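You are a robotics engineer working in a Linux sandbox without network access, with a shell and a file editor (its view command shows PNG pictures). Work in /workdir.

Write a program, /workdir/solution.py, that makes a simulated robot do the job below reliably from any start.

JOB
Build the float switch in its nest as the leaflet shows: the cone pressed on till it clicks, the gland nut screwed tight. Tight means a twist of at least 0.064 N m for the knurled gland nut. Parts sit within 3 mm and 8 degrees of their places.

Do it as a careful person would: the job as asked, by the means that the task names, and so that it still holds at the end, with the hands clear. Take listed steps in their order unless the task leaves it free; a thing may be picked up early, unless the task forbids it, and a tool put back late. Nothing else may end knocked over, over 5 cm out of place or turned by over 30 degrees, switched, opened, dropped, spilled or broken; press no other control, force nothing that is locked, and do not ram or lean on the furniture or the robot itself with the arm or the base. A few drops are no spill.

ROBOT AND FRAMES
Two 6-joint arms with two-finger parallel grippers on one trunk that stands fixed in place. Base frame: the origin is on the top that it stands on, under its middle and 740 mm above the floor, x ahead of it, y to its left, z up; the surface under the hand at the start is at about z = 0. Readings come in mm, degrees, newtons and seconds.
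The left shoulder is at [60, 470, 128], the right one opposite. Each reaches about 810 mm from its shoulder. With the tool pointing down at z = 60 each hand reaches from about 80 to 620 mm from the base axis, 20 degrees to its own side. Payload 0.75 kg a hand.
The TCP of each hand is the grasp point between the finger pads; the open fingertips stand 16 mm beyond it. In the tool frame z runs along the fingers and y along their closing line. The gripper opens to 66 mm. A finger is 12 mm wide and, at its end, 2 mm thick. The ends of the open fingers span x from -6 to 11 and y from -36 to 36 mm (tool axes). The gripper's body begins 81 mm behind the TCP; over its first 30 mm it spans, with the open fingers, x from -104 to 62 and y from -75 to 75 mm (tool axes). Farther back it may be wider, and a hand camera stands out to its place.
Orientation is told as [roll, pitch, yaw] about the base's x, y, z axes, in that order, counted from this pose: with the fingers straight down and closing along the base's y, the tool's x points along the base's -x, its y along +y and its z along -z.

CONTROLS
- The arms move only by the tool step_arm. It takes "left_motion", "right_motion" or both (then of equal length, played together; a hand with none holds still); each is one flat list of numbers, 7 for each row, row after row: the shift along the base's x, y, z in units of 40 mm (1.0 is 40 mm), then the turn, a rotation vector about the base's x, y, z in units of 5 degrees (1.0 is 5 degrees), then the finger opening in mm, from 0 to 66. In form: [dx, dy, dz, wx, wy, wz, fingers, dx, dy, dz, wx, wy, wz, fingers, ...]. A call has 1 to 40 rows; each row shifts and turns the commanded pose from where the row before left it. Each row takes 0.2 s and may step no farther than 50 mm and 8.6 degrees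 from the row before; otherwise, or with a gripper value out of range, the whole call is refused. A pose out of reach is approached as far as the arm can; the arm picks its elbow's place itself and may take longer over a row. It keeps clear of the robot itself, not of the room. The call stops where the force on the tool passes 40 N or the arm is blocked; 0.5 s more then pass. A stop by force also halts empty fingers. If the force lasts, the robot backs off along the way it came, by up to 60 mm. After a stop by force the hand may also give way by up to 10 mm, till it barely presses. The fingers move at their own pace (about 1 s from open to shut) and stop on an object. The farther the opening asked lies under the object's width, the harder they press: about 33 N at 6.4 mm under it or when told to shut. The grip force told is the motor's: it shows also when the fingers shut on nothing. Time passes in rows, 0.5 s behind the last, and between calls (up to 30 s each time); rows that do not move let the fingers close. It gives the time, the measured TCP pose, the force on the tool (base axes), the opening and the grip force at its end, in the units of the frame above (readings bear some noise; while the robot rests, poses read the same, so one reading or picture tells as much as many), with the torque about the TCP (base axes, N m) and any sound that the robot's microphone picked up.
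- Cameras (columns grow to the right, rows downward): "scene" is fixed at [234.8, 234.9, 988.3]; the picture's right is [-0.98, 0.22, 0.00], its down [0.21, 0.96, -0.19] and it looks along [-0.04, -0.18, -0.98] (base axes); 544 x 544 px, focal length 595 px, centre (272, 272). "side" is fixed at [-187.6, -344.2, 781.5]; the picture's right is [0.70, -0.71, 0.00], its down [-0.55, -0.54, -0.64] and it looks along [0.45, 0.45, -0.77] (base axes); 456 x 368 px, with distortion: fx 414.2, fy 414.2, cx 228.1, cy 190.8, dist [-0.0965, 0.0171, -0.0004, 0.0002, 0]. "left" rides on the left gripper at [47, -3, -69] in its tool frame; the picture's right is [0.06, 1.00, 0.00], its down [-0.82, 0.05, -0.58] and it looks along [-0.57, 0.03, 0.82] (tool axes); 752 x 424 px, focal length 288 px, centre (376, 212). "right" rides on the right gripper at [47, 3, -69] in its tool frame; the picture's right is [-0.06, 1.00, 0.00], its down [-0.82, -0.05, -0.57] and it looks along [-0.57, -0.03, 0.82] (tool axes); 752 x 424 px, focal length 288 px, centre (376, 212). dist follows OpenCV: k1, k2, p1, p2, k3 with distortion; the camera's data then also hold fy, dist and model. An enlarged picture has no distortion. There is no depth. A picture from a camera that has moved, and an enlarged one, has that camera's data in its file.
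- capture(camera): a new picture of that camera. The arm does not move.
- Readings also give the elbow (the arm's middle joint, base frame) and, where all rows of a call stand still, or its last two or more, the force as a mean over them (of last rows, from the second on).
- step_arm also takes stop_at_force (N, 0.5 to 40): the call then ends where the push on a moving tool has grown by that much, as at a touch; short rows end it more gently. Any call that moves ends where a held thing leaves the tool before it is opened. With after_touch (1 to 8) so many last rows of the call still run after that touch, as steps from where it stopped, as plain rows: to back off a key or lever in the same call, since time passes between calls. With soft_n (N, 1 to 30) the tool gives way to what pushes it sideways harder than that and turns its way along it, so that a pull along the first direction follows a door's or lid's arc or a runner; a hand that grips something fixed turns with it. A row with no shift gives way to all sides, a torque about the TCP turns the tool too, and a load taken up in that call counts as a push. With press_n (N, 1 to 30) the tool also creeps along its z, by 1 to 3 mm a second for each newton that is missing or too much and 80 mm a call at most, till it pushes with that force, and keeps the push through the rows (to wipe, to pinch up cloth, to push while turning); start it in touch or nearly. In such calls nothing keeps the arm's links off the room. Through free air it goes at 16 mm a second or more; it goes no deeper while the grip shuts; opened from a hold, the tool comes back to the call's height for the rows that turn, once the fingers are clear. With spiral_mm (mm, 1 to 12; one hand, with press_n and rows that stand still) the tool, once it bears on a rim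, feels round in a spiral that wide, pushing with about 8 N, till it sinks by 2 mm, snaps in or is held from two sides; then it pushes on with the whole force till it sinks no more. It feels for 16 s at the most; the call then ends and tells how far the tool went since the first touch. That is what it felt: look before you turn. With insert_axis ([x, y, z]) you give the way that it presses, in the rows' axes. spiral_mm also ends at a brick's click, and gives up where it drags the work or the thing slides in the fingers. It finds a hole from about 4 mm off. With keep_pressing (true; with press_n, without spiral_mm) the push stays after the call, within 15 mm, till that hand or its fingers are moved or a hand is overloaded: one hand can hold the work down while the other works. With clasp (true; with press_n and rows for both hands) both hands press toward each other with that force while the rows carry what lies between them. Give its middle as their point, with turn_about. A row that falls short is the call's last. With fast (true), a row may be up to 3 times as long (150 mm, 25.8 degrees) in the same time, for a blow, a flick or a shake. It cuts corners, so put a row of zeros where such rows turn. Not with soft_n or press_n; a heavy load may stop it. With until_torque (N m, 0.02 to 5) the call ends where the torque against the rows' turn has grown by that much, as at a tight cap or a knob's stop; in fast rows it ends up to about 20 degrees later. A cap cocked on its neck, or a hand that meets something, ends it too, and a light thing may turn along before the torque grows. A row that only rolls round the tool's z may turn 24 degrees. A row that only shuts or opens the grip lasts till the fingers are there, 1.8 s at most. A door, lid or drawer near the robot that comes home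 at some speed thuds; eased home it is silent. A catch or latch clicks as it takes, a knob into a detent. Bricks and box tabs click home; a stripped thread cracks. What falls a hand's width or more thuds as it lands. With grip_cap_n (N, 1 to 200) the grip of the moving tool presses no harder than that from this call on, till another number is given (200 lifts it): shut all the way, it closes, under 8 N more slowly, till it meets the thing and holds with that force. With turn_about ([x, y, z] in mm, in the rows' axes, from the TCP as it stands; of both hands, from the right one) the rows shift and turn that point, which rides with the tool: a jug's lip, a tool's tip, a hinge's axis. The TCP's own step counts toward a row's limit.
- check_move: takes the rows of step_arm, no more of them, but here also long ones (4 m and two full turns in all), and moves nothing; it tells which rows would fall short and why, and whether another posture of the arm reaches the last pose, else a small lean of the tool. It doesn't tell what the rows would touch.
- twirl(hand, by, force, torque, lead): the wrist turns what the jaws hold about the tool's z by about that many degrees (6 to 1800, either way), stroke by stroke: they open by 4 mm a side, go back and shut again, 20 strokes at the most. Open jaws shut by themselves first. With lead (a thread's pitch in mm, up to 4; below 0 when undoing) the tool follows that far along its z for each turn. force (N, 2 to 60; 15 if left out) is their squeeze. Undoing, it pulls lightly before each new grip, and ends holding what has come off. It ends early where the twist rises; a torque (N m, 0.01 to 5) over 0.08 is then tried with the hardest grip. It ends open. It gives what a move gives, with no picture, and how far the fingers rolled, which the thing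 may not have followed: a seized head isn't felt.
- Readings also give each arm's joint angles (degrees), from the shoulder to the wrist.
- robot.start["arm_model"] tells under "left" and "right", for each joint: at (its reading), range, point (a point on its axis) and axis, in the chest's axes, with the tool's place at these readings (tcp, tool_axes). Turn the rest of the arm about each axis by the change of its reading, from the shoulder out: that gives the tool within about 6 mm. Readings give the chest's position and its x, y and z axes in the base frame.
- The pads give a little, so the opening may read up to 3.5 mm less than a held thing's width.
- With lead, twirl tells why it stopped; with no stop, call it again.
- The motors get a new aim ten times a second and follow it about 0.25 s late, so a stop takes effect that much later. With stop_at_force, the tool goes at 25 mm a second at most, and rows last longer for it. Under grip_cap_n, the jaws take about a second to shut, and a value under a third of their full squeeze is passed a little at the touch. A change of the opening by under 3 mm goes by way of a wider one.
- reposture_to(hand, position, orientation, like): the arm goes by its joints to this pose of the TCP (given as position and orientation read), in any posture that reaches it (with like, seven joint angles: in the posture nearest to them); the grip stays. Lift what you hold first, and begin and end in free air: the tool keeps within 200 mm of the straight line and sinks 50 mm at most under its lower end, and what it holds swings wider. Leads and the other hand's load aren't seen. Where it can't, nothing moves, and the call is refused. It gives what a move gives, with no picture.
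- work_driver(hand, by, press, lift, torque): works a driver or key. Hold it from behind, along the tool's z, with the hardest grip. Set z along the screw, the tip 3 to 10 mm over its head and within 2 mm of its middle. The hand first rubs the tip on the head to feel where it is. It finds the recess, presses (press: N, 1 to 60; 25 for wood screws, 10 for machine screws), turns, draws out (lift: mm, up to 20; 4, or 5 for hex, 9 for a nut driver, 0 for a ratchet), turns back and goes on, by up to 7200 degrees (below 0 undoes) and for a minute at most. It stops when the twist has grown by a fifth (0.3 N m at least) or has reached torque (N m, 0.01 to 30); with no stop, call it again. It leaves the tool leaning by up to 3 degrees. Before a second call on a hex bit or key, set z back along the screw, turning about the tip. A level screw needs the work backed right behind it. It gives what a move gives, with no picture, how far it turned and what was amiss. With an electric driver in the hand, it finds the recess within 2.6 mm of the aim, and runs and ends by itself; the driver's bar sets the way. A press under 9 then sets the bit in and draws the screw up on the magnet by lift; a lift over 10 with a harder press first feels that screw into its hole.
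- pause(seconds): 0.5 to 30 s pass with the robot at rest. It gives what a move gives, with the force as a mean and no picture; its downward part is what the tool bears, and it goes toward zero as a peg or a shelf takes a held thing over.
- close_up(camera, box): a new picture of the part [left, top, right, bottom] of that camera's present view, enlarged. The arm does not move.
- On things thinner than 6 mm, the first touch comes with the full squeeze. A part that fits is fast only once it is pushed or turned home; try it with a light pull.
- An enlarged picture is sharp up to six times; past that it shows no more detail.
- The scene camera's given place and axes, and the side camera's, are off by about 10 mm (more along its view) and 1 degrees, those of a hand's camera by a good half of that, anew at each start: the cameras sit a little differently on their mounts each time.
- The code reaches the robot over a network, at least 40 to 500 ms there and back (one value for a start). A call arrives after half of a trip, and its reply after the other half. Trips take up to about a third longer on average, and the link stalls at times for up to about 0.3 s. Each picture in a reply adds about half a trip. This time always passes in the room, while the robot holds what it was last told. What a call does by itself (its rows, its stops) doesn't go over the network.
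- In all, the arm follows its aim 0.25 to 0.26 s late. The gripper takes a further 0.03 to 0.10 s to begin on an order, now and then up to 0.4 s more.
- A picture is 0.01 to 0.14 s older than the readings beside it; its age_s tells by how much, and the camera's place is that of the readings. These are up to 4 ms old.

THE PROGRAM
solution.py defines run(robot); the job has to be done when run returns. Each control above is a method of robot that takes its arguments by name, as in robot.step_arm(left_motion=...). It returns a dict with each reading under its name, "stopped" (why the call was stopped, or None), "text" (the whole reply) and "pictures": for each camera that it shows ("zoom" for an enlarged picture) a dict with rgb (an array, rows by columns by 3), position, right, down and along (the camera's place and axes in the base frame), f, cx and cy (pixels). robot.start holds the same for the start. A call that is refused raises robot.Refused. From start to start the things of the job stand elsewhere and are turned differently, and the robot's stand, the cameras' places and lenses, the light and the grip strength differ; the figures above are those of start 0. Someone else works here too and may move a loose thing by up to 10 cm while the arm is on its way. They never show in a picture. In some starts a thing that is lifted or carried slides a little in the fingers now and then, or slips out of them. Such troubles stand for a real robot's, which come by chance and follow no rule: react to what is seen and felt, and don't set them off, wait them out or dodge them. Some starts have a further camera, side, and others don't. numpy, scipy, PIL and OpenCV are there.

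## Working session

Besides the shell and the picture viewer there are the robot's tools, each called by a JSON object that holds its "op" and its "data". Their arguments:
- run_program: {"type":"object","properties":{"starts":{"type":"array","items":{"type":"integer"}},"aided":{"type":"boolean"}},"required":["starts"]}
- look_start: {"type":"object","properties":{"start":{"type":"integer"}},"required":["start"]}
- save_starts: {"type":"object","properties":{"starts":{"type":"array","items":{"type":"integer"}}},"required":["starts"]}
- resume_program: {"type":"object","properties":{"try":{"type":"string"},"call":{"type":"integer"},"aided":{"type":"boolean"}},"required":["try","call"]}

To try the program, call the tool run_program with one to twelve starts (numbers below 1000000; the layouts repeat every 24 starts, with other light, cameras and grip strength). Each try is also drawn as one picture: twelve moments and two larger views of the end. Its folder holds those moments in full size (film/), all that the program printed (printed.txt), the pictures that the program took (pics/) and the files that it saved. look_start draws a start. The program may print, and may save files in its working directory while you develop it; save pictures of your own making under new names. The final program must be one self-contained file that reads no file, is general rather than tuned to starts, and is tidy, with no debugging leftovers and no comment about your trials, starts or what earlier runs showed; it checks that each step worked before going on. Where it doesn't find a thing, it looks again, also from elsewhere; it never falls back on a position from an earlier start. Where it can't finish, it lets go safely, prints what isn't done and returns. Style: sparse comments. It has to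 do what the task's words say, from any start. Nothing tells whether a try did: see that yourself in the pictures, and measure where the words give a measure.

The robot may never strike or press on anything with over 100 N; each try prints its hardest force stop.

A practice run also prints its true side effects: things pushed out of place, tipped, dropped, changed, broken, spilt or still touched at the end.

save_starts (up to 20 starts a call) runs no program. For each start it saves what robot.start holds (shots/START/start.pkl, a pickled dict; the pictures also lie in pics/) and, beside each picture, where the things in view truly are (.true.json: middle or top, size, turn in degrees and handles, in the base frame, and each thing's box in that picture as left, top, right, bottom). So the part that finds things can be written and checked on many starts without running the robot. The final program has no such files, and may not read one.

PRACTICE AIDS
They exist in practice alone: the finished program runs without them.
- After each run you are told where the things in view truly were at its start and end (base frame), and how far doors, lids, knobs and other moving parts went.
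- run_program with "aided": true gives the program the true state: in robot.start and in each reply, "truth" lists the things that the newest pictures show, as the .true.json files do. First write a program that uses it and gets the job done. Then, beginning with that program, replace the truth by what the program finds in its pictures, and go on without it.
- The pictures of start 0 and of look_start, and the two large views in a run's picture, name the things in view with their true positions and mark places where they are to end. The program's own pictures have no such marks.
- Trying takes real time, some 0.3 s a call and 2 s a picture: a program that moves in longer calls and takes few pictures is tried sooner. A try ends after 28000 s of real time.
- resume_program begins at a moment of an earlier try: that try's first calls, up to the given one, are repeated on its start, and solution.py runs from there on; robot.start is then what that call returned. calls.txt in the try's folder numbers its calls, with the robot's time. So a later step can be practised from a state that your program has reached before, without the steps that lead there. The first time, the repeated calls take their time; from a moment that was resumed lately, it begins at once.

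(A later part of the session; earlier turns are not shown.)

```bash
cd /workdir; ls; ls dev; wc -l dev/[a-h]_*.py
```

```text
dev
dev_before_042
dev_before_048
dev_before_052
pics
runs
shots
solution.py
start0
a_geom.py
b_models.py
build.py
c_fit.py
d_room.py
e1.py
e2.py
e3.py
e4.py
e5.py
e6.py
e_arm.py
ed.py
f_calibrate.py
fits23.pkl
g_bench.py
h_job.py
kin.py
lg.sh
lib.py
log_nest23.pkl
log_parts23.pkl
n1.py
n10.py
n11.py
n12.py
n13.py
n2.py
n3.py
n4.py
n5.py
n6.py
n7.py
n8.py
n9.py
n_base.py
n_lib.py
nl.py
nt.sh
obs23.pkl
play.pkl
play.py
rel.py
slides.py
sups.py
t1.py
t10.py
t11.py
t12.py
t13.py
t14.py
t15.py
t16.py
t17.py
t18.py
t19.py
t2.py
t20.py
t21.py
t22.py
t23.py
t3.py
t4.py
t5.py
t6.py
t7.py
t8.py
t9.py
t_fing.py
t_fing2.py
u.py
vs.py
x_base.py
z_debug.py
  224 dev/a_geom.py
   82 dev/b_models.py
  269 dev/c_fit.py
  166 dev/d_room.py
  171 dev/e_arm.py
   81 dev/f_calibrate.py
  307 dev/g_bench.py
  625 dev/h_job.py
 1925 total
```

```bash
cd /workdir; cat dev/h_job.py
```

```text
# ---------------------------------------------------------------- the job

YAWS = np.arange(36) * 10 * DEG
LEANS = np.array([0, 12, -12, 24, -24, 34, -34]) * DEG
SLANTS = ((0, -50 * DEG), (math.pi, 38 * DEG), (0, 0), (math.pi, 0))  # yaw and lean of the grips on a fallen part
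RIM = 58  # the height of the cup's rim, inside which the fingers can't open
PITCH = 1.5
FREE_TURN, FULL_TURN = 2135 * DEG, 2165 * DEG  # the fingers' turn till the nut bears, and till it is hard down
CREEP = 14 * DEG  # the float may turn along in its nest by this much meanwhile
SNUG, TIGHT = 0.075, 0.11  # N m


def clearly(name):
    """The share of a part's edges that a picture bears out when the fit is right."""
    return 0.63 if name in ("carrier", "cone") else 0.48


def grip_pose(name, place, yaw, lean):
    tips = max(PARTS[name].tips, RIM + 2.5 - place.p[2] if name == "carrier" and place.p[2] > 50 else 0)
    tips += 4 * abs(math.sin(lean))
    return pointing_down(place.p + UP * tips, yaw, lean) @ Pose((0 if name == "nut" else -1.5, 0, -16))


class Job:
    def __init__(self, robot):
        self.bench = Bench(robot)
        self.practised, self.tried, self.done = set(), [], []
        self.arm = self.bench.arms["left"]
        self.carried, self.clicked, self.turned = None, False, 0.0
        self.steps = [("finding the parts", self.begin), ("clearing the nest", self.clear_nest),
                      *((f"fitting the {PARTS[name].title}", partial(self.add, name)) for name in ORDER),
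                      ("tightening the gland nut", self.tighten)]

    # -- getting to know the bench

    def begin(self):
        bench = self.bench
        bench.sight_mast()
        bench.sight_leaflet()
        bench.survey(["nest", *ORDER])
        if bench.missing("nest"):
            raise Failed("the nest isn't to be seen")
        for arm in sorted(bench.arms.values(), key=lambda a: norm(a.linkage.shoulder - bench.place("nest").p)):
            self.practise(arm, "nest")

    def take(self, arm):
        """Gives the bench to one arm."""
        self.bench.park(self.bench.other(arm))
        self.arm = arm

    def practise(self, arm, name):
        """Looks at a thing from three sides, which shows the errors of this arm's joints and camera."""
        bench, taken, seen, mounted = self.bench, [], 0, False
        for far in (140, 105, 105, 170, 130, 200):
            poses = [pointing_down(bench.place(name).p + UP * 10, yaw, lean) @ Pose((0.3 * far - 28, 0, -far))
                     for yaw in YAWS for lean in LEANS]
            stances = np.array([arm.linkage.stance(pose) for pose in poses])
            clear = bench.room(arm, alone=True).clearance(stances)
            novelty = np.min([abs(wrap(stances[:, 3] - s[3])) + 2 * abs(stances[:, 4] - s[4]) for s in taken] or [0], 0)
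            merit = np.minimum(clear, 35 if seen else 60) + 12 * np.minimum(novelty, 2) - 20 * abs(stances[:, 4])
            merit[clear < (15 if seen else 25)] = -np.inf
            k = np.argmax(merit)
            if np.isinf(merit[k]):
                continue
            self.take(arm)
            bench.travel(arm, poses[k], comfort=50 if seen else 70)
            taken.append(stances[k])
            mounted |= bench.sight_fingers(arm)
            seen += bool(bench.sight(arm.side, name, 3))
            if mounted and seen >= 3:
                self.practised.add(arm.side)
                bench.sight_leaflet()
                return
        if name != "nest":
            bench.forget(name)
            raise Failed(f"the {arm.side} hand's camera doesn't make out the {name}")

    # -- choosing a grip

    def clearances(self, arm, name, poses, rises, without):
        """The least clearance of each pose on its way straight up."""
        room = self.bench.room(arm, PARTS[name].opening, (None, None), without, alone=True)
        stances = np.array([arm.linkage.stance(pose) for pose in poses])
        return np.min([room.clearance(stances + [0, 0, rise, 0, 0]) for rise in rises], 0)

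    def pick_clearances(self, arm, name, place, lean):
        poses = [grip_pose(name, place, yaw, lean) for yaw in YAWS]
        if name not in self.bench.built:
            return self.clearances(arm, name, poses, (0, 12, 25, 50), [name])
        off_centre = place.p - self.bench.place("nest").p
        beside = np.array([36 - 5 * abs(off_centre[:2] @ pose.R[:2, 1]) for pose in poses])
        return np.minimum(self.clearances(arm, name, poses, (0, 12, 25, 50), ["nest", *self.bench.built]), beside)

    def seat(self, name):
        return self.bench.place("nest") @ upright(UP * PARTS[name].seat, CREEP)

    def hover(self, name):
        """How far over its seat a part clears what is built."""
        return max([20] + [PARTS[n].seat + PARTS[n].height for n in self.done]) + 20 - PARTS[name].seat

    def fit_clearances(self, arm, name, poses):
        rise = self.hover(name)
        return self.clearances(arm, name, poses, (0, rise / 2, rise), ["nest", *self.bench.built])

    def sweep(self, arm):
        """The widest run of rolls, first and last, in which a hand can turn the nut."""
        rolls = np.arange(155, -156, -10) * DEG
        bearing = arm.linkage.stance(self.seat("nut"))[0]
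        poses = [grip_pose("nut", self.seat("nut"), bearing + roll, 0) for roll in rolls]
        runs, count = ndimage.label(self.fit_clearances(arm, "nut", poses) > 12)
        rolls = max([rolls[:1]] + [rolls[runs == k + 1] for k in range(count)], key=len)
        return rolls[0], rolls[-1]

    def choose(self, name, place, to_fit=True):
        """The grip (arm, yaw, lean) that leaves most room at the part and at the nest, and that room."""
        options = []
        for arm in self.bench.arms.values():
            stretch = max(arm.linkage.stance(self.seat(name))[1] - 460, 0) / 15 * to_fit
            for lean in LEANS[:1 if to_fit and name in ("cone", "nut") else None]:
                room = pick = self.pick_clearances(arm, name, place, lean)
                if to_fit and pick.max() > -50:
                    there = self.fit_clearances(arm, name, [grip_pose(name, self.seat(name), y, lean) for y in YAWS])
                    steps = round((self.seat(name).yaw - place.yaw) / (10 * DEG))
                    turned = np.maximum(np.roll(there, -steps), np.roll(there, 18 - steps))
                    room = np.minimum(pick, turned if name == "carrier" else there.max())
                merit = np.minimum(room, 30) + 0.05 * pick - 30 * abs(lean) + 2 * (arm is self.arm) - stretch
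                merit = merit - 60 * abs(np.cos(YAWS) * place.R[1, 2] - np.sin(YAWS) * place.R[0, 2])
                for tried in self.tried:
                    if tried[0] is arm:
                        merit = merit - 12 * np.exp(-(wrap(YAWS - tried[1]) / 0.6) ** 2)
                k = np.argmax(merit)
                options.append((merit[k], room[k], (arm, YAWS[k], lean)))
        _, room, grip = max(options, key=lambda option: option[0])
        return grip, room

    # -- picking up and setting down

    def pick(self, name, to_fit=True):
        """Picks a part up. Tells whether the grip will also do at the nest."""
        bench, part = self.bench, PARTS[name]
        while True:
            if bench.missing(name):
                bench.survey([name])
            if bench.missing(name):
                raise Failed(f"the {part.title} isn't to be seen")
            for fall in FALLS:
                if fall in bench.loose and kind(fall) == name:
                    self.stand_up(fall)
                    raise Failed(f"the {part.title} had fallen over")
            planned = bench.place(name)
            (arm, yaw, lean), room = self.choose(name, planned, to_fit)
            if to_fit and room < 6:
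                return self.pick(name, False)
            if room < 0:
                bench.forget(name)
                raise Failed(f"no hand gets at the {part.title}")
            if arm.side in self.practised:
                break
            self.practise(arm, name)
        self.take(arm)
        self.tried.append((arm, yaw))
        arm.opening = part.opening
        over = part.height - part.tips
        bench.travel(arm, grip_pose(name, planned, yaw, lean).shifted(UP * max(over + 28, 62 - part.tips)))
        place = self.look_at(arm, name, 20)
        if norm((place.p - planned.p)[:2]) > 20:
            raise Failed(f"the {part.title} has been moved")
        arm.settle(grip_pose(name, place, yaw, lean).shifted(UP * (over + 7)), 2.0, slop=3)
        place = self.look_at(arm, name, 4)
        goal = grip_pose(name, place, yaw, lean)
        arm.settle(goal.shifted(UP * (over + 4)), 1.2, slop=6)
        arm.straight(goal.shifted(UP), 6)
        arm.settle(goal, 0.9)
        self.grasp(arm, name, place if name in bench.built else upright(place.p, place.yaw), 25)
        return to_fit

    def grasp(self, arm, name, place, rise):
        part = PARTS[name]
        arm.set_fingers(0)
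        if not part.width - 5 < arm.gap < part.width + 2:
            raise Failed(f"the fingers don't close on the {part.title}")
        hold = arm.pose.inv() @ place
        arm.held, arm.hold = name, hold.shifted([0, -hold(UP * part.tips)[1], 0])
        for known in (self.bench.loose, self.bench.built):
            known.pop(name, None)
        arm.straight(arm.pose.shifted(UP * rise), 8)
        self.check_hold(arm)

    def look_at(self, arm, name, margin):
        place = self.bench.sight(arm.side, name, margin)
        if not place:
            self.bench.forget(name)
            raise Failed(f"the {name} isn't where it was")
        return place

    def stand_up(self, name):
        """Grips a fallen part at a slant, so that a turn of the hand rights it. Where that's cramped, it only moves it."""
        bench, part, ways = self.bench, PARTS[name], FALLS[name].ways
        place = bench.place(name)

        def rate(option):
            arm, grip, slanted = option
            stance = arm.linkage.stance(place @ grip)
            room = bench.room(arm, part.opening, (None, None), [name], alone=True)
            clear = room.clearance(stance + np.outer((0, 20, 50), (0, 0, 1, 0, 0))).min()
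            return min(clear, 30) - 2 * abs(stance[3]) + 35 * (slanted and clear > 4) if clear > -2 else -np.inf

        grips = [(pointing_down(UP * part.tips, yaw + 2 * math.pi * k / ways, lean) @ Pose((-2.5, 0, -10)), lean != 0)
                 for yaw, lean in SLANTS for k in range(ways)]
        arm, grip, _ = option = max(((arm, *grip) for arm in bench.arms.values() for grip in grips), key=rate)
        if np.isinf(rate(option)):
            bench.forget(name)
            raise Failed(f"no hand gets at the {name}")
        if arm.side not in self.practised:
            self.practise(arm, name)
        self.take(arm)
        arm.opening, over = part.opening, part.height - part.tips
        bench.travel(arm, (place @ grip).shifted(UP * (over + 30)))
        for margin, rises in ((15, [over + 12]), (4, [over + 6, 0])):
            seen = self.look_at(arm, name, margin)
            if norm((seen.p - place.p)[:2]) > 20 or abs(wrap(seen.yaw - place.yaw)) > 0.5:
                raise Failed(f"the {name} lies otherwise than it seemed")
            place = upright(seen.p, seen.yaw)
            for rise in rises:
                arm.settle((place @ grip).shifted(UP * rise), 1.2, slop=3 if rise else 2)
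        self.grasp(arm, name, place, 45)
        self.set_down(arm)

    def check_hold(self, arm):
        if arm.gap < 7:
            name, arm.held = arm.held, None
            raise Failed(f"the {PARTS[name].title} has slipped out of the fingers")

    def feel_hold(self, arm, view=None):
        """Measures how the part lies in the fingers."""
        name, part = arm.held, PARTS[arm.held]
        self.check_hold(arm)
        if name == "ball":
            return
        view = view or self.bench.view(arm.side, (arm.pose @ arm.hold)(cube(UP * part.height / 2, part.radius + 15)))
        tool, seen = arm.pose, view.camera
        hiders = [(solids, tool.inv() @ pose) for solids, pose in self.bench.hiders(arm.side, name, tool.p)]
        view.camera = tool.inv() @ seen
        wide = [5, 1, 5, 0.015, 0.04 if name == "nut" else 0.12, 0.06 if arm.gap > part.width - 5 else 0.3]
        found = refit(view, SHAPES[name], arm.hold, [1.5, 0.7, 1.5, 0.008, 0.012, 0.02], wide, hiders,
                      0 if name == "nut" else clearly(name) - 0.08)
        view.camera = seen
        if found.support > 0.3:
            arm.hold = found.pose

    def let_go(self, arm):
        part = PARTS[arm.held]
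        arm.set_fingers(part.width + 4.5)
        if arm.gap < arm.opening - 1:  # they press on something from inside, and would take it along
            arm.set_fingers(min(arm.gap - 0.8, arm.opening - 3.1))
        arm.held = None
        arm.straight(arm.pose.shifted(UP * (part.height - part.tips + 20)), 6)

    def righting(self, arm):
        """How a fallen part that is held at a slant is turned as it is set down."""
        x, y, z = arm.hold.inv().R[:, 2]
        if arm.held not in FALLS or z < -0.95:
            return Pose()
        fall, heading = FALLS[arm.held], math.atan2(y, x)
        alike = upright((0, 0, 0), wrap(heading, 2 * math.pi / fall.ways) - heading)
        return tilted(arm.held, fall.release) @ tilted(arm.held, fall.tilt).inv() @ alike

    def set_down(self, arm):
        """Stands the held part on the mat, where it can be picked up for the nest."""
        bench, name, options = self.bench, arm.held, []
        self.feel_hold(arm)
        right = self.righting(arm)
        for spot in bench.free_spots(PARTS[name].radius + 15):
            poses = [upright(spot, yaw) @ right @ arm.hold.inv() for yaw in YAWS]
            clear = np.minimum(self.clearances(arm, name, poses, (0, 25, 50), []), 40)
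            if clear.max() > 5:
                rolls = np.array([arm.linkage.stance(pose)[3] for pose in poses])
                place = upright(spot, YAWS[np.argmax(clear - abs(rolls - arm.stance[3]))])
                options.append((min(clear.max(), self.choose(kind(name), place)[1]), place @ right))
                if options[-1][0] > 25 - len(options) / 3:
                    break
        if not options:
            raise Failed(f"there is no room to set the {PARTS[name].title} down")
        place = max(options, key=lambda option: option[0])[1]
        bench.travel(arm, place.shifted(UP * 25) @ arm.hold.inv())
        self.feel_hold(arm)
        arm.settle(place.shifted(UP * 5) @ arm.hold.inv(), 3.0, slop=4)
        arm.straight(place.shifted(-UP * 1.5) @ arm.hold.inv(), 2)
        self.check_hold(arm)
        felt = Fit(upright((arm.pose @ arm.hold).p * [1, 1, 0], place.yaw), information=np.diag([0.3, 0.3, 0, 0, 0, 300]))
        if name not in FALLS:
            bench.enter(arm.side, name, bench.calibration.camera(arm.side), felt, True)
        self.let_go(arm)
        if name not in FALLS:
            self.look_at(arm, name, 12)
< truncated lines 296-317 >
... np.array([50, 50, 8]))])
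        view = self.bench.view(arm.side, around)
        self.feel_hold(arm, view)
        target = self.landmark(arm, view, name, target)
        if not target:
            raise Failed(f"the seat of the {part.title} doesn't show")
        return target

    def bring(self, arm):
        """Carries the held part over its seat. Gives the seat's pose."""
        name, seat = arm.held, self.seat(arm.held)
        yaws = seat.yaw + np.array([0, math.pi]) if name == "carrier" else YAWS
        poses = [upright(seat.p, yaw) @ arm.hold.inv() for yaw in yaws]
        rolls = np.array([arm.linkage.stance(pose)[3] for pose in poses])
        clear = self.fit_clearances(arm, name, poses)
        if clear.max() < 2:
            raise Failed(f"this grip on the {PARTS[name].title} won't do at the nest")
        merit = np.minimum(clear, 45) - 2 * abs(rolls - arm.stance[3]) - 100 * (clear < 2)
        target = upright(seat.p, yaws[np.argmax(merit)])
        self.bench.travel(arm, target.shifted(UP * self.hover(name)) @ arm.hold.inv())
        return self.take_aim(arm, target)

    def line_up(self, arm, target):
        """Holds the part just over the mouth of its seat, upright and centred."""
        name, part = arm.held, PARTS[arm.held]
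        above = UP * (part.mouth - part.seat + 3.5)
        if self.hover(name) > above[2] + 15:
            arm.settle(target.shifted(UP * self.hover(name)) @ arm.hold.inv(), 1.5, arm.hold.p, 4)
        for tolerance in (1.0, 0.5, 0.5):
            arm.settle(target.shifted(above) @ arm.hold.inv(), tolerance, arm.hold.p, 2)
            before = target.p - arm.hold.p
            target = self.take_aim(arm, target)
            if norm(target.p - arm.hold.p - before) < 1.5:
                break
        arm.settle(target.shifted(above) @ arm.hold.inv(), 0.8 if name == "ball" else 0.45, arm.hold.p, 2.5)
        return target

    def insert(self, arm, target):
        """Lowers the part into its seat. The ball, the gasket and the carrier go the last of the way by their weight."""
        name, part = arm.held, PARTS[arm.held]
        tips = arm.hold.inv()((2.5, 0, 16))[2]
        depth = {"ball": 0, "gasket": 4, "carrier": min(max(part.mouth + tips - RIM - 2, 3.5), 5.5), "nut": 1}
        depth = depth.get(name, part.mouth - part.seat)
        mouth = target.shifted(UP * (part.mouth - part.seat))

        def short():
            return (arm.pose @ arm.hold).p[2] - mouth.p[2] + depth

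        arm.lower(mouth.p - UP * {"ball": 0, "gasket": 3}.get(name, 1.5), arm.hold.p)
        if name == "carrier":
            arm.lower(mouth.p - UP * depth, arm.hold.p)
            if short() > 2:
                arm.bear(3)
        elif name == "gasket":
            if short() < 2.8:
                arm.lower(mouth.p - UP * 11.5, arm.hold.p)
        elif name != "ball":
            arm.straight(mouth.shifted(-UP * (depth + 1)) @ arm.hold.inv(), 2.5)
            for force in {"cone": (12, 22), "nut": (4,)}.get(name, (3, 8)):
                if arm.heard and force > 12 if name == "cone" else short() < 1.0:
                    break
                arm.bear(force)
        if arm.strain.any():
            arm.bear(0)
        self.clicked |= name == "cone" and arm.heard
        self.feel_hold(arm)
        return self.clicked if name == "cone" else short() < 2.8 and tilt_of((arm.pose @ arm.hold).R) < 5 * DEG

    def fit_in(self, arm):
        name, part = arm.held, PARTS[arm.held]
        self.carried, arm.heard = name, False
        target = self.bring(arm)
        for _ in range(3):
            target = self.line_up(arm, target)
            if self.insert(arm, target):
                break
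            arm.straight(target.shifted(UP * (part.mouth - part.seat + 6)) @ arm.hold.inv(), 4)
            target = self.take_aim(arm, target)
        else:
            raise Failed(f"the {part.title} doesn't go home")
        self.let_go(arm)
        if not self.inspect(arm, name):
            raise Failed(f"the {part.title} doesn't sit in its place")

    def hangs(self, name):
        """Tells whether this is the gasket, caught askew round the cup's neck."""
        built = self.bench.built
        return name == "gasket" and name in built and norm(built[name].p[:2]) < 2 and built[name].p[2] < 56

    def press_gasket(self, arm):
        """Pushes the gasket down the neck with the fingertips, one of them on its high side."""
        bench, seat = self.bench, self.seat("gasket")
        poses = [grip_pose("gasket", seat, yaw, 0) for yaw in YAWS]
        lean = unit(bench.place("gasket").R[:2, 2] + 1e-6)
        merit = [10 * abs(pose.R[:2, 1] @ lean) - abs(arm.linkage.stance(pose)[3] - arm.stance[3]) / 2 for pose in poses]
        yaw = YAWS[np.argmax(np.minimum(self.fit_clearances(arm, "gasket", poses), 15) + merit)]
        arm.opening = 51.8
        bench.travel(arm, grip_pose("gasket", seat.shifted(UP * 50), yaw, 0))
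        for tolerance in (1.0, 0.5):
            seat = self.landmark(arm, bench.view(arm.side, cube(seat.p - UP * 10, 45)), "gasket", seat)
            if not seat:
                raise Failed("the seat of the gasket doesn't show")
            arm.settle(grip_pose("gasket", seat.shifted(UP * 26), yaw, 0), tolerance, slop=2)
        arm.lower(grip_pose("gasket", seat.shifted(UP * 14.5), yaw, 0).p, (0, 0, 0))
        arm.set_fingers(55.5)  # from here on they pass beside the neck
        arm.lower(grip_pose("gasket", seat.shifted(UP * 8), yaw, 0).p, (0, 0, 0))
        del bench.built["gasket"]
        arm.straight(arm.pose.shifted(UP * 35), 6)

    def overlook(self, arm, name):
        """Takes the hand's camera over a part's seat, and then over it from other sides. Gives the pictures."""
        part, taken = PARTS[name], []
        top = self.bench.place("nest").p + UP * max(part.seat + part.height, part.mouth)
        poses = [pointing_down(top, yaw) @ Pose((-24, 0, -62)) for yaw in YAWS]
        stances = np.array([arm.linkage.stance(pose) for pose in poses])
        for _ in range(3):
            clear = self.bench.room(arm).clearance(stances)
            wish = np.min([abs(stances[:, 3] - roll) for roll in taken], 0) if taken else -abs(stances[:, 3] - arm.stance[3])
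            k = np.argmax(np.where(clear > 20, np.minimum(wish, 1.5), clear - 100))
            taken.append(stances[k, 3])
            self.bench.travel(arm, poses[k])
            yield self.bench.view(arm.side, cube(top / [1, 1, 2], np.array([50, 50, top[2] / 2])))

    def sight_in_seat(self, arm, view, name, due):
        """Fits a part that should stand at due on the nest. Gives its pose relative to that."""
        bench, part = self.bench, PARTS[name]
        bench.built[name] = due
        place, seat = bench.place(name), self.landmark(arm, view, name, self.seat(name))
        del bench.built[name]
        if not seat:
            return Fit(Pose())
        place = place.shifted(seat.p - self.seat(name).p)
        if name == "ball":
            ring = np.array([(math.cos(a), math.sin(a), 0) for a in YAWS])
            inner, rim = (np.median(view.sample(view.project(place.p + points)[None])[..., 1])
                          for points in (ring * 3 + UP * 19, ring * 12 + UP * (part.mouth - part.seat)))
            return Fit(Pose(), float(inner > 0.3 * rim))
        found = refit(view, SHAPES[name], place, [1, 1, 1.2, 0.01, 0.01, 0.05], [3, 3, 6, 0.09, 0.09, 0.1],
                      bench.hiders(arm.side, name, place.p), clearly(name))
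        return Fit(place.inv() @ found.pose, found.support)

    def inspect(self, arm, name):
        """Tells whether a part sits in its place. One that lies askew there is noted as such."""
        part = PARTS[name]
        due, middle = upright(UP * (part.seat + (self.nut_rise() if name == "nut" else 0)), CREEP), UP * part.height / 2
        off, tilt = {"cone": (4.5, 8), "nut": (4.5, 15)}.get(name, (2.8, 6))  # these two hardly show them from above
        best, home = Fit(None, 0.38), False
        for view in self.overlook(arm, name):
            found = self.sight_in_seat(arm, view, name, due)
            if found.support > best.support - (0 if home else 0.05):
                best = found
                home = norm(best.pose(middle) - middle) < off and tilt_of(best.pose.R) < tilt * DEG
                home &= name != "cone" or self.clicked
            if home and best.support > clearly(name):
                break
        if home:
            self.bench.built[name] = due @ upright((0, 0, 0), wrap(best.pose.yaw, math.pi))
        elif best.pose and not (name == "cone" and self.clicked):
            self.bench.built[name] = due @ best.pose
        return home

    # -- the nut

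    def nut_rise(self):
        return PITCH * max(FREE_TURN - self.turned, 0) / (2 * math.pi)

    def grip_nut(self, arm, seat, aside=0.0):
        """Grips the nut with the hand rolled back as far as there is room."""
        first = self.sweep(arm)[0]
        if first - arm.stance[3] > 5 * DEG:
            arm.roll(arm.stance[3] - first)
        goal = grip_pose("nut", seat.shifted(UP * self.nut_rise()), arm.linkage.stance(seat)[0] + first, 0)
        arm.settle(goal @ Pose((0, aside, 0)), 1.0)
        arm.set_fingers(0)
        if abs(arm.gap - PARTS["nut"].width + 1) > 3:
            raise Failed("the gland nut isn't in the fingers")

    def turn_nut(self, arm, angle, pace, torque, push=0.28):
        """Tells whether the torque stopped the turn. The push, a share of the squeeze, holds the float in its nest."""
        before = arm.stance[3]
        arm.bear(push * arm.squeeze)
        free = arm.roll(max(min(angle, before - self.sweep(arm)[1]), 3 * DEG), pace, until_torque=torque)
        self.turned += before - arm.stance[3]
        return not free

    def free_nut(self, arm):
        before = arm.stance[3]
        arm.bear(0)
        self.turned += before - arm.stance[3]
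        arm.set_fingers(PARTS["nut"].opening)

    def wind(self, arm, seat, goal, margin, torque, push=0.28):
        stalls = 0
        while self.turned < goal - margin and stalls < 2:
            self.grip_nut(arm, seat)
            stalls = stalls + 1 if self.turn_nut(arm, goal - self.turned, 21 * DEG, torque, push) else 0
            self.free_nut(arm)

    def pull_tight(self, arm, seat):
        """Turns in small steps till the twist has shown twice. Gripped off centre, the float leans and holds best."""
        stalls = signs = 0
        for _ in range(8):
            self.grip_nut(arm, seat, 5.5)
            lowest = arm.pose.p[2] - 3.5
            for _ in range(8):
                stalled = self.turn_nut(arm, 6.5 * DEG, 3.3 * DEG, TIGHT)
                stalls, signs = stalls + stalled, signs + (stalled or arm.twist > TIGHT + 0.025)
                tight = stalls > 1 or signs > 1 and self.turned > FULL_TURN + 8 * DEG
                if tight or arm.pose.p[2] < lowest:
                    break
            self.free_nut(arm)
            if tight:
                return
        raise Failed("the gland nut doesn't get tight")

    def tighten(self):
        bench = self.bench
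        arm = max(bench.arms.values(), key=lambda a: np.subtract(*self.sweep(a)) * (1.6 if a is self.arm else 1))
        self.take(arm)
        arm.opening = PARTS["nut"].opening
        yaw = arm.linkage.stance(self.seat("nut"))[0] + self.sweep(arm)[0]
        above = grip_pose("nut", self.seat("nut").shifted(UP * (self.nut_rise() + 30)), yaw, 0)
        bench.travel(arm, above)
        seat = self.landmark(arm, bench.view(arm.side, cube(above.p * [1, 1, 0.4], 55)), "nut", self.seat("nut"))
        if not seat:
            raise Failed("the cone doesn't show")
        arm.settle(grip_pose("nut", seat.shifted(UP * (self.nut_rise() + 18)), yaw, 0), 1.2, slop=4)
        self.wind(arm, seat, FREE_TURN, 8 * DEG, SNUG)
        self.pull_tight(arm, seat)
        # The whole float is turned on in its nest till the carrier in it lies square.
        square = FULL_TURN + bench.built["carrier"].yaw
        square += math.pi * math.ceil((self.turned - square - 7 * DEG) / math.pi)
        self.wind(arm, seat, square, 4 * DEG, 2 * TIGHT, 0)
        arm.straight(arm.pose.shifted(UP * 35), 6)
        if self.nut_rise() > 0.7 or not self.inspect(arm, "nut"):
            raise Failed("the gland nut binds before it is down on the cone")

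    # -- the steps

    def back_off(self):
        """After a mishap: lifts the hand clear, and sets down what it holds."""
        arm = self.arm
        if arm.held and arm.gap < 7:
            print(f"The {PARTS[arm.held].title} has slipped out of the fingers.")
            arm.held = None
        if not arm.held:
            arm.set_fingers(max(arm.opening, min(arm.gap + 8, 66)))
        if arm.pose.p[2] < 150:
            arm.straight(arm.pose.shifted(UP * min(160 - arm.pose.p[2], 50)), 6)
        if arm.held:
            self.set_down(arm)

    def attempt(self, step):
        """Does a step, and after a mishap does it again."""
        self.tried = []
        for again in range(7):
            try:
                if again:
                    self.back_off()
                return step()
            except Failed as mishap:
                print(f"Mishap: {mishap}. Trying again.")
        self.back_off()
        step()

    def clear_nest(self):
        if "ball" in self.bench.built:
            self.pick("ball", False)
            self.set_down(self.arm)

    def add(self, name):
        if self.hangs(name):
            self.press_gasket(self.arm)
        if not (self.carried == name and self.bench.missing(name) and self.inspect(self.arm, name)):
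            if self.hangs(name):
                raise Failed("the gasket hangs askew on the neck")
            if name == "cone" and self.clicked:
                raise Failed("the cone has clicked, but doesn't show in its place")
            self.carried = None
            if not self.pick(name):
                self.set_down(self.arm)
                self.pick(name)
            self.fit_in(self.arm)
        self.done.append(name)

    def put_away(self):
        """Lowers what the hand still holds till something bears it, and lets go."""
        arm = self.arm
        if arm.held:
            arm.straight(arm.pose.shifted(-UP * (arm.pose @ arm.hold).p[2]), 4, stop_at_force=12)
            self.let_go(arm)

    def run(self):
        while self.steps:
            try:
                self.attempt(self.steps[0][1])
            except (Failed, self.bench.robot.Refused) as mishap:
                print(f"Giving up: {mishap}. Not done: {', '.join(title for title, _ in self.steps)}.")
                break
            self.steps.pop(0)
        for withdraw in [self.back_off, self.put_away] * bool(self.steps) + [partial(self.bench.park, self.arm)]:
            try:
                withdraw()
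            except (Failed, self.bench.robot.Refused) as mishap:
                print(f"While withdrawing: {mishap}.")


def run(robot):
    Job(robot).run()
```

```bash
cd /workdir; sed -n 290,322p dev/h_job.py; cat dev/b_models.py
```

```text
        felt = Fit(upright((arm.pose @ arm.hold).p * [1, 1, 0], place.yaw), information=np.diag([0.3, 0.3, 0, 0, 0, 300]))
        if name not in FALLS:
            bench.enter(arm.side, name, bench.calibration.camera(arm.side), felt, True)
        self.let_go(arm)
        if name not in FALLS:
            self.look_at(arm, name, 12)

    # -- fitting

    def landmark(self, arm, view, name, target):
        """Gives a part's seat as this arm sees it, going by the nearest thing under it that shows well."""
        bench = self.bench
        shift = target.p - self.seat(name).p
        for mark in (n for n in dict.fromkeys([PARTS[name].onto, "cup", "nest"]) if n == "nest" or n in self.done):
            place = bench.place(mark)
            found = fit(view, SHAPES[mark], place.shifted(shift), [2.5, 2.5, 0.9, 0.005, 0.005, 0.01],
                        bench.hiders(arm.side, mark, place.p), 80)
            if found.support > 0.35 and found.count > 60:
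                level = min(PARTS[name].mouth - place.p[2], 20 if mark == "nest" else PARTS[mark].height)
                x, y, _ = found.pose(UP * level)
                return Pose((x, y, PARTS[name].seat + 0.85 * (found.pose.p - place.p)[2]), target.R)

    def take_aim(self, arm, target):
        """Looks at the held part and at what it goes into."""
        name, part = arm.held, PARTS[arm.held]
        foot = (arm.pose @ arm.hold).p
        around = np.vstack([cube(foot + UP * part.height / 2, np.array([part.radius + 6] * 2 + [part.height / 2])),
                            cube(target.p * [1, 1, 0] + UP * 15, np.array([50, 50, 8]))])
        view = self.bench.view(arm.side, around)
        self.feel_hold(arm, view)
        target = self.landmark(arm, view, name, target)
        if not target:
            raise Failed(f"the seat of the {part.title} doesn't show")

# ---------------------------------------------------------------- the things (mm, z = 0 at their foot)

SHAPES = {
    "nest": [box("grey", 55, 50, 0, 8), Lathe("grey", [(37, 8), (37, 19.3), (27.1, 19.3), (25.6, 17.8), (25.6, 8)])],
    "cup": [Lathe("orange", [(0, 0), (23.5, 0), (25, 1.5), (25, 14.5), (28, 14.5), (29.5, 16), (29.5, 34.2),
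                             (26.3, 34.2), (26.3, 49), (25.3, 50), (23, 50), (23, 16), (14.3, 16), (14.3, 4), (0, 4)])],
    "guide": [Lathe("white", [(10.5, 0), (13, 0), (14, 0.8), (14, 49.2), (13, 50), (10.5, 50)])],
    "ball": [Sphere("steel", 7.4, 13.5)],  # the part of it that doesn't mirror the mat
    "carrier": [Lathe("blue", [(14.3, 0), (19, 0), (19, 10.2), (0, 10.2), (0, 7), (14.3, 7)]),
                box("black", 13.8, 5.45, 10.2, 24.1)],
    "gasket": [Lathe("black", [(27.2, 0), (30, 0), (30, 8), (27.2, 8)])],
    "cone": [Lathe("orange", [(27, 0), (30, 0), (30, 26), (12.5, 49.4), (7.7, 49.4), (7.7, 59.3), (0, 59.3), (0, 45),
                              (27, 25)])],
    "nut": [Lathe("black", [(8, 0), (12.4, 0), (12.4, 13.5), (10.5, 17.1), (7.5, 19.4), (3.8, 20.6), (0, 21), (0, 12),
                            (8, 12)], smooth=(3, 4, 5))],
    "rest": [box("tan", 22, 22, 0, 12)],
    "mast": [Lathe("grey", [(0, 0), (49.5, 0), (49.5, 40), (44, 46), (0, 46)], smooth=(2, 3))],
}

# tips: the fingertips' height when they grip it; seat, mouth: its foot's height when home, and where it begins to enter
Part = namedtuple("Part", "title radius height tips width opening onto seat mouth")
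PARTS = {
    "cup": Part("float cup", 29.5, 50, 38, 52.6, 66, "nest", 8, 19.3),
    "guide": Part("ball guide", 14, 50, 40, 28, 42, "cup", 12, 24),
    "ball": Part("steel ball", 10, 20, 3, 20, 31, "guide", 12, 62),
    "carrier": Part("microswitch carrier", 19, 28, 4, 38, 52, "guide", 55, 62),
    "gasket": Part("gasket", 30, 8, 2, 60, 66, "cup", 42.2, 58),
    "cone": Part("cone", 30, 60, 51, 15.4, 30, "cup", 50, 58),
    "nut": Part("gland nut", 12.5, 22, 7, 24.4, 40, "cone", 100, 109.3),
}
ORDER = tuple(PARTS)

# How things look from afar, in the order of the search: colour, level, inner and outer radius
BLOBS = {"nest": ("grey", 8, 0, 52), "cup": ("orange", 28, 0, 29), "cone": ("orange", 25, 0, 29),
         "carrier": ("blue", 8, 0, 19), "guide": ("white", 35, 0, 13), "rest": ("tan", 10, 0, 20),
         "nut": ("dark", 10, 0, 11), "gasket": ("dark", 4, 26.5, 30.5), "ball": ("steel", 12, 0, 7)}
LOOKALIKES = {"cup": ["cone"], "cone": ["cup"]}

# How a part may lie: its tilt, the tilt to let it go at, the level on its axis to grip, in how many headings it's alike
Fall = namedtuple("Fall", "tilt release level ways")
FALLS = {"fallen guide": Fall(90, 0, 25, 2), "fallen cup": Fall(90, 0, 25, 1), "toppled cone": Fall(124, 34, 14, 1),
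         "fallen carrier": Fall(90, 20, 5, 1), "toppled carrier": Fall(133, 43, 5, 1),
         "upturned carrier": Fall(180, 90, 5, 12)}


def kind(name):
    return name.split()[-1]


def tilted(name, tilt):
    """The pose in which a fallen part touches the mat at a tilt, with the place to grip it over the origin."""
    s, c = math.sin(tilt * DEG), math.cos(tilt * DEG)
    outline = [*SHAPES[kind(name)][0].a, (0, PARTS[kind(name)].height - 2)]
    return Pose((FALLS[name].level * s, 0, max(r * s - z * c for r, z in outline)), turn((0, -tilt * DEG, 0)))


def add_fall(name):
    part, solid, pose = PARTS[kind(name)], SHAPES[kind(name)][0], tilted(name, FALLS[name].tilt)
    points = pose(solid.edges(UP * 1000, 2.0)[:, :3])
    SHAPES[name] = [Placed(solid, pose)]
    PARTS[name] = part._replace(radius=np.hypot(*points[:, :2].T).max(), height=points[:, 2].max(),
                                tips=pose(UP * FALLS[name].level)[2], width=2 * part.radius,
                                opening=min(2 * part.radius + 14, 66))


for fall in FALLS:
    add_fall(fall)
SIZES = {"nest": (74, 20), "rest": (31, 14), **{name: part[1:3] for name, part in PARTS.items()}}


def fingers(gap):
    """The two fingers in the tool frame, and the blocks that carry them."""
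    solids = []
    for side in (-1, 1):
        corners = [(7.65, 0, 16), (-2.45, 0, 16), (7.65, 1.3, 16), (-2.45, 1.3, 16),
                   (16.4, 4.4, -29), (-18.4, 4.4, -29), (16.4, 21.95, -29), (-18.4, 21.95, -29)]
        root = [(x, y, z) for x, z in ((12, -26), (19, -40), (19, -60), (-20, -29), (-32, -66)) for y in (6, 50)]
        for points, lines in ((corners, ((0, 1), (1, 5), (2, 6))), (root, ())):
            solids.append(Block("black", (np.array(points) + [0, gap / 2, 0]) * [1, side, 1], lines))
    return solids
```

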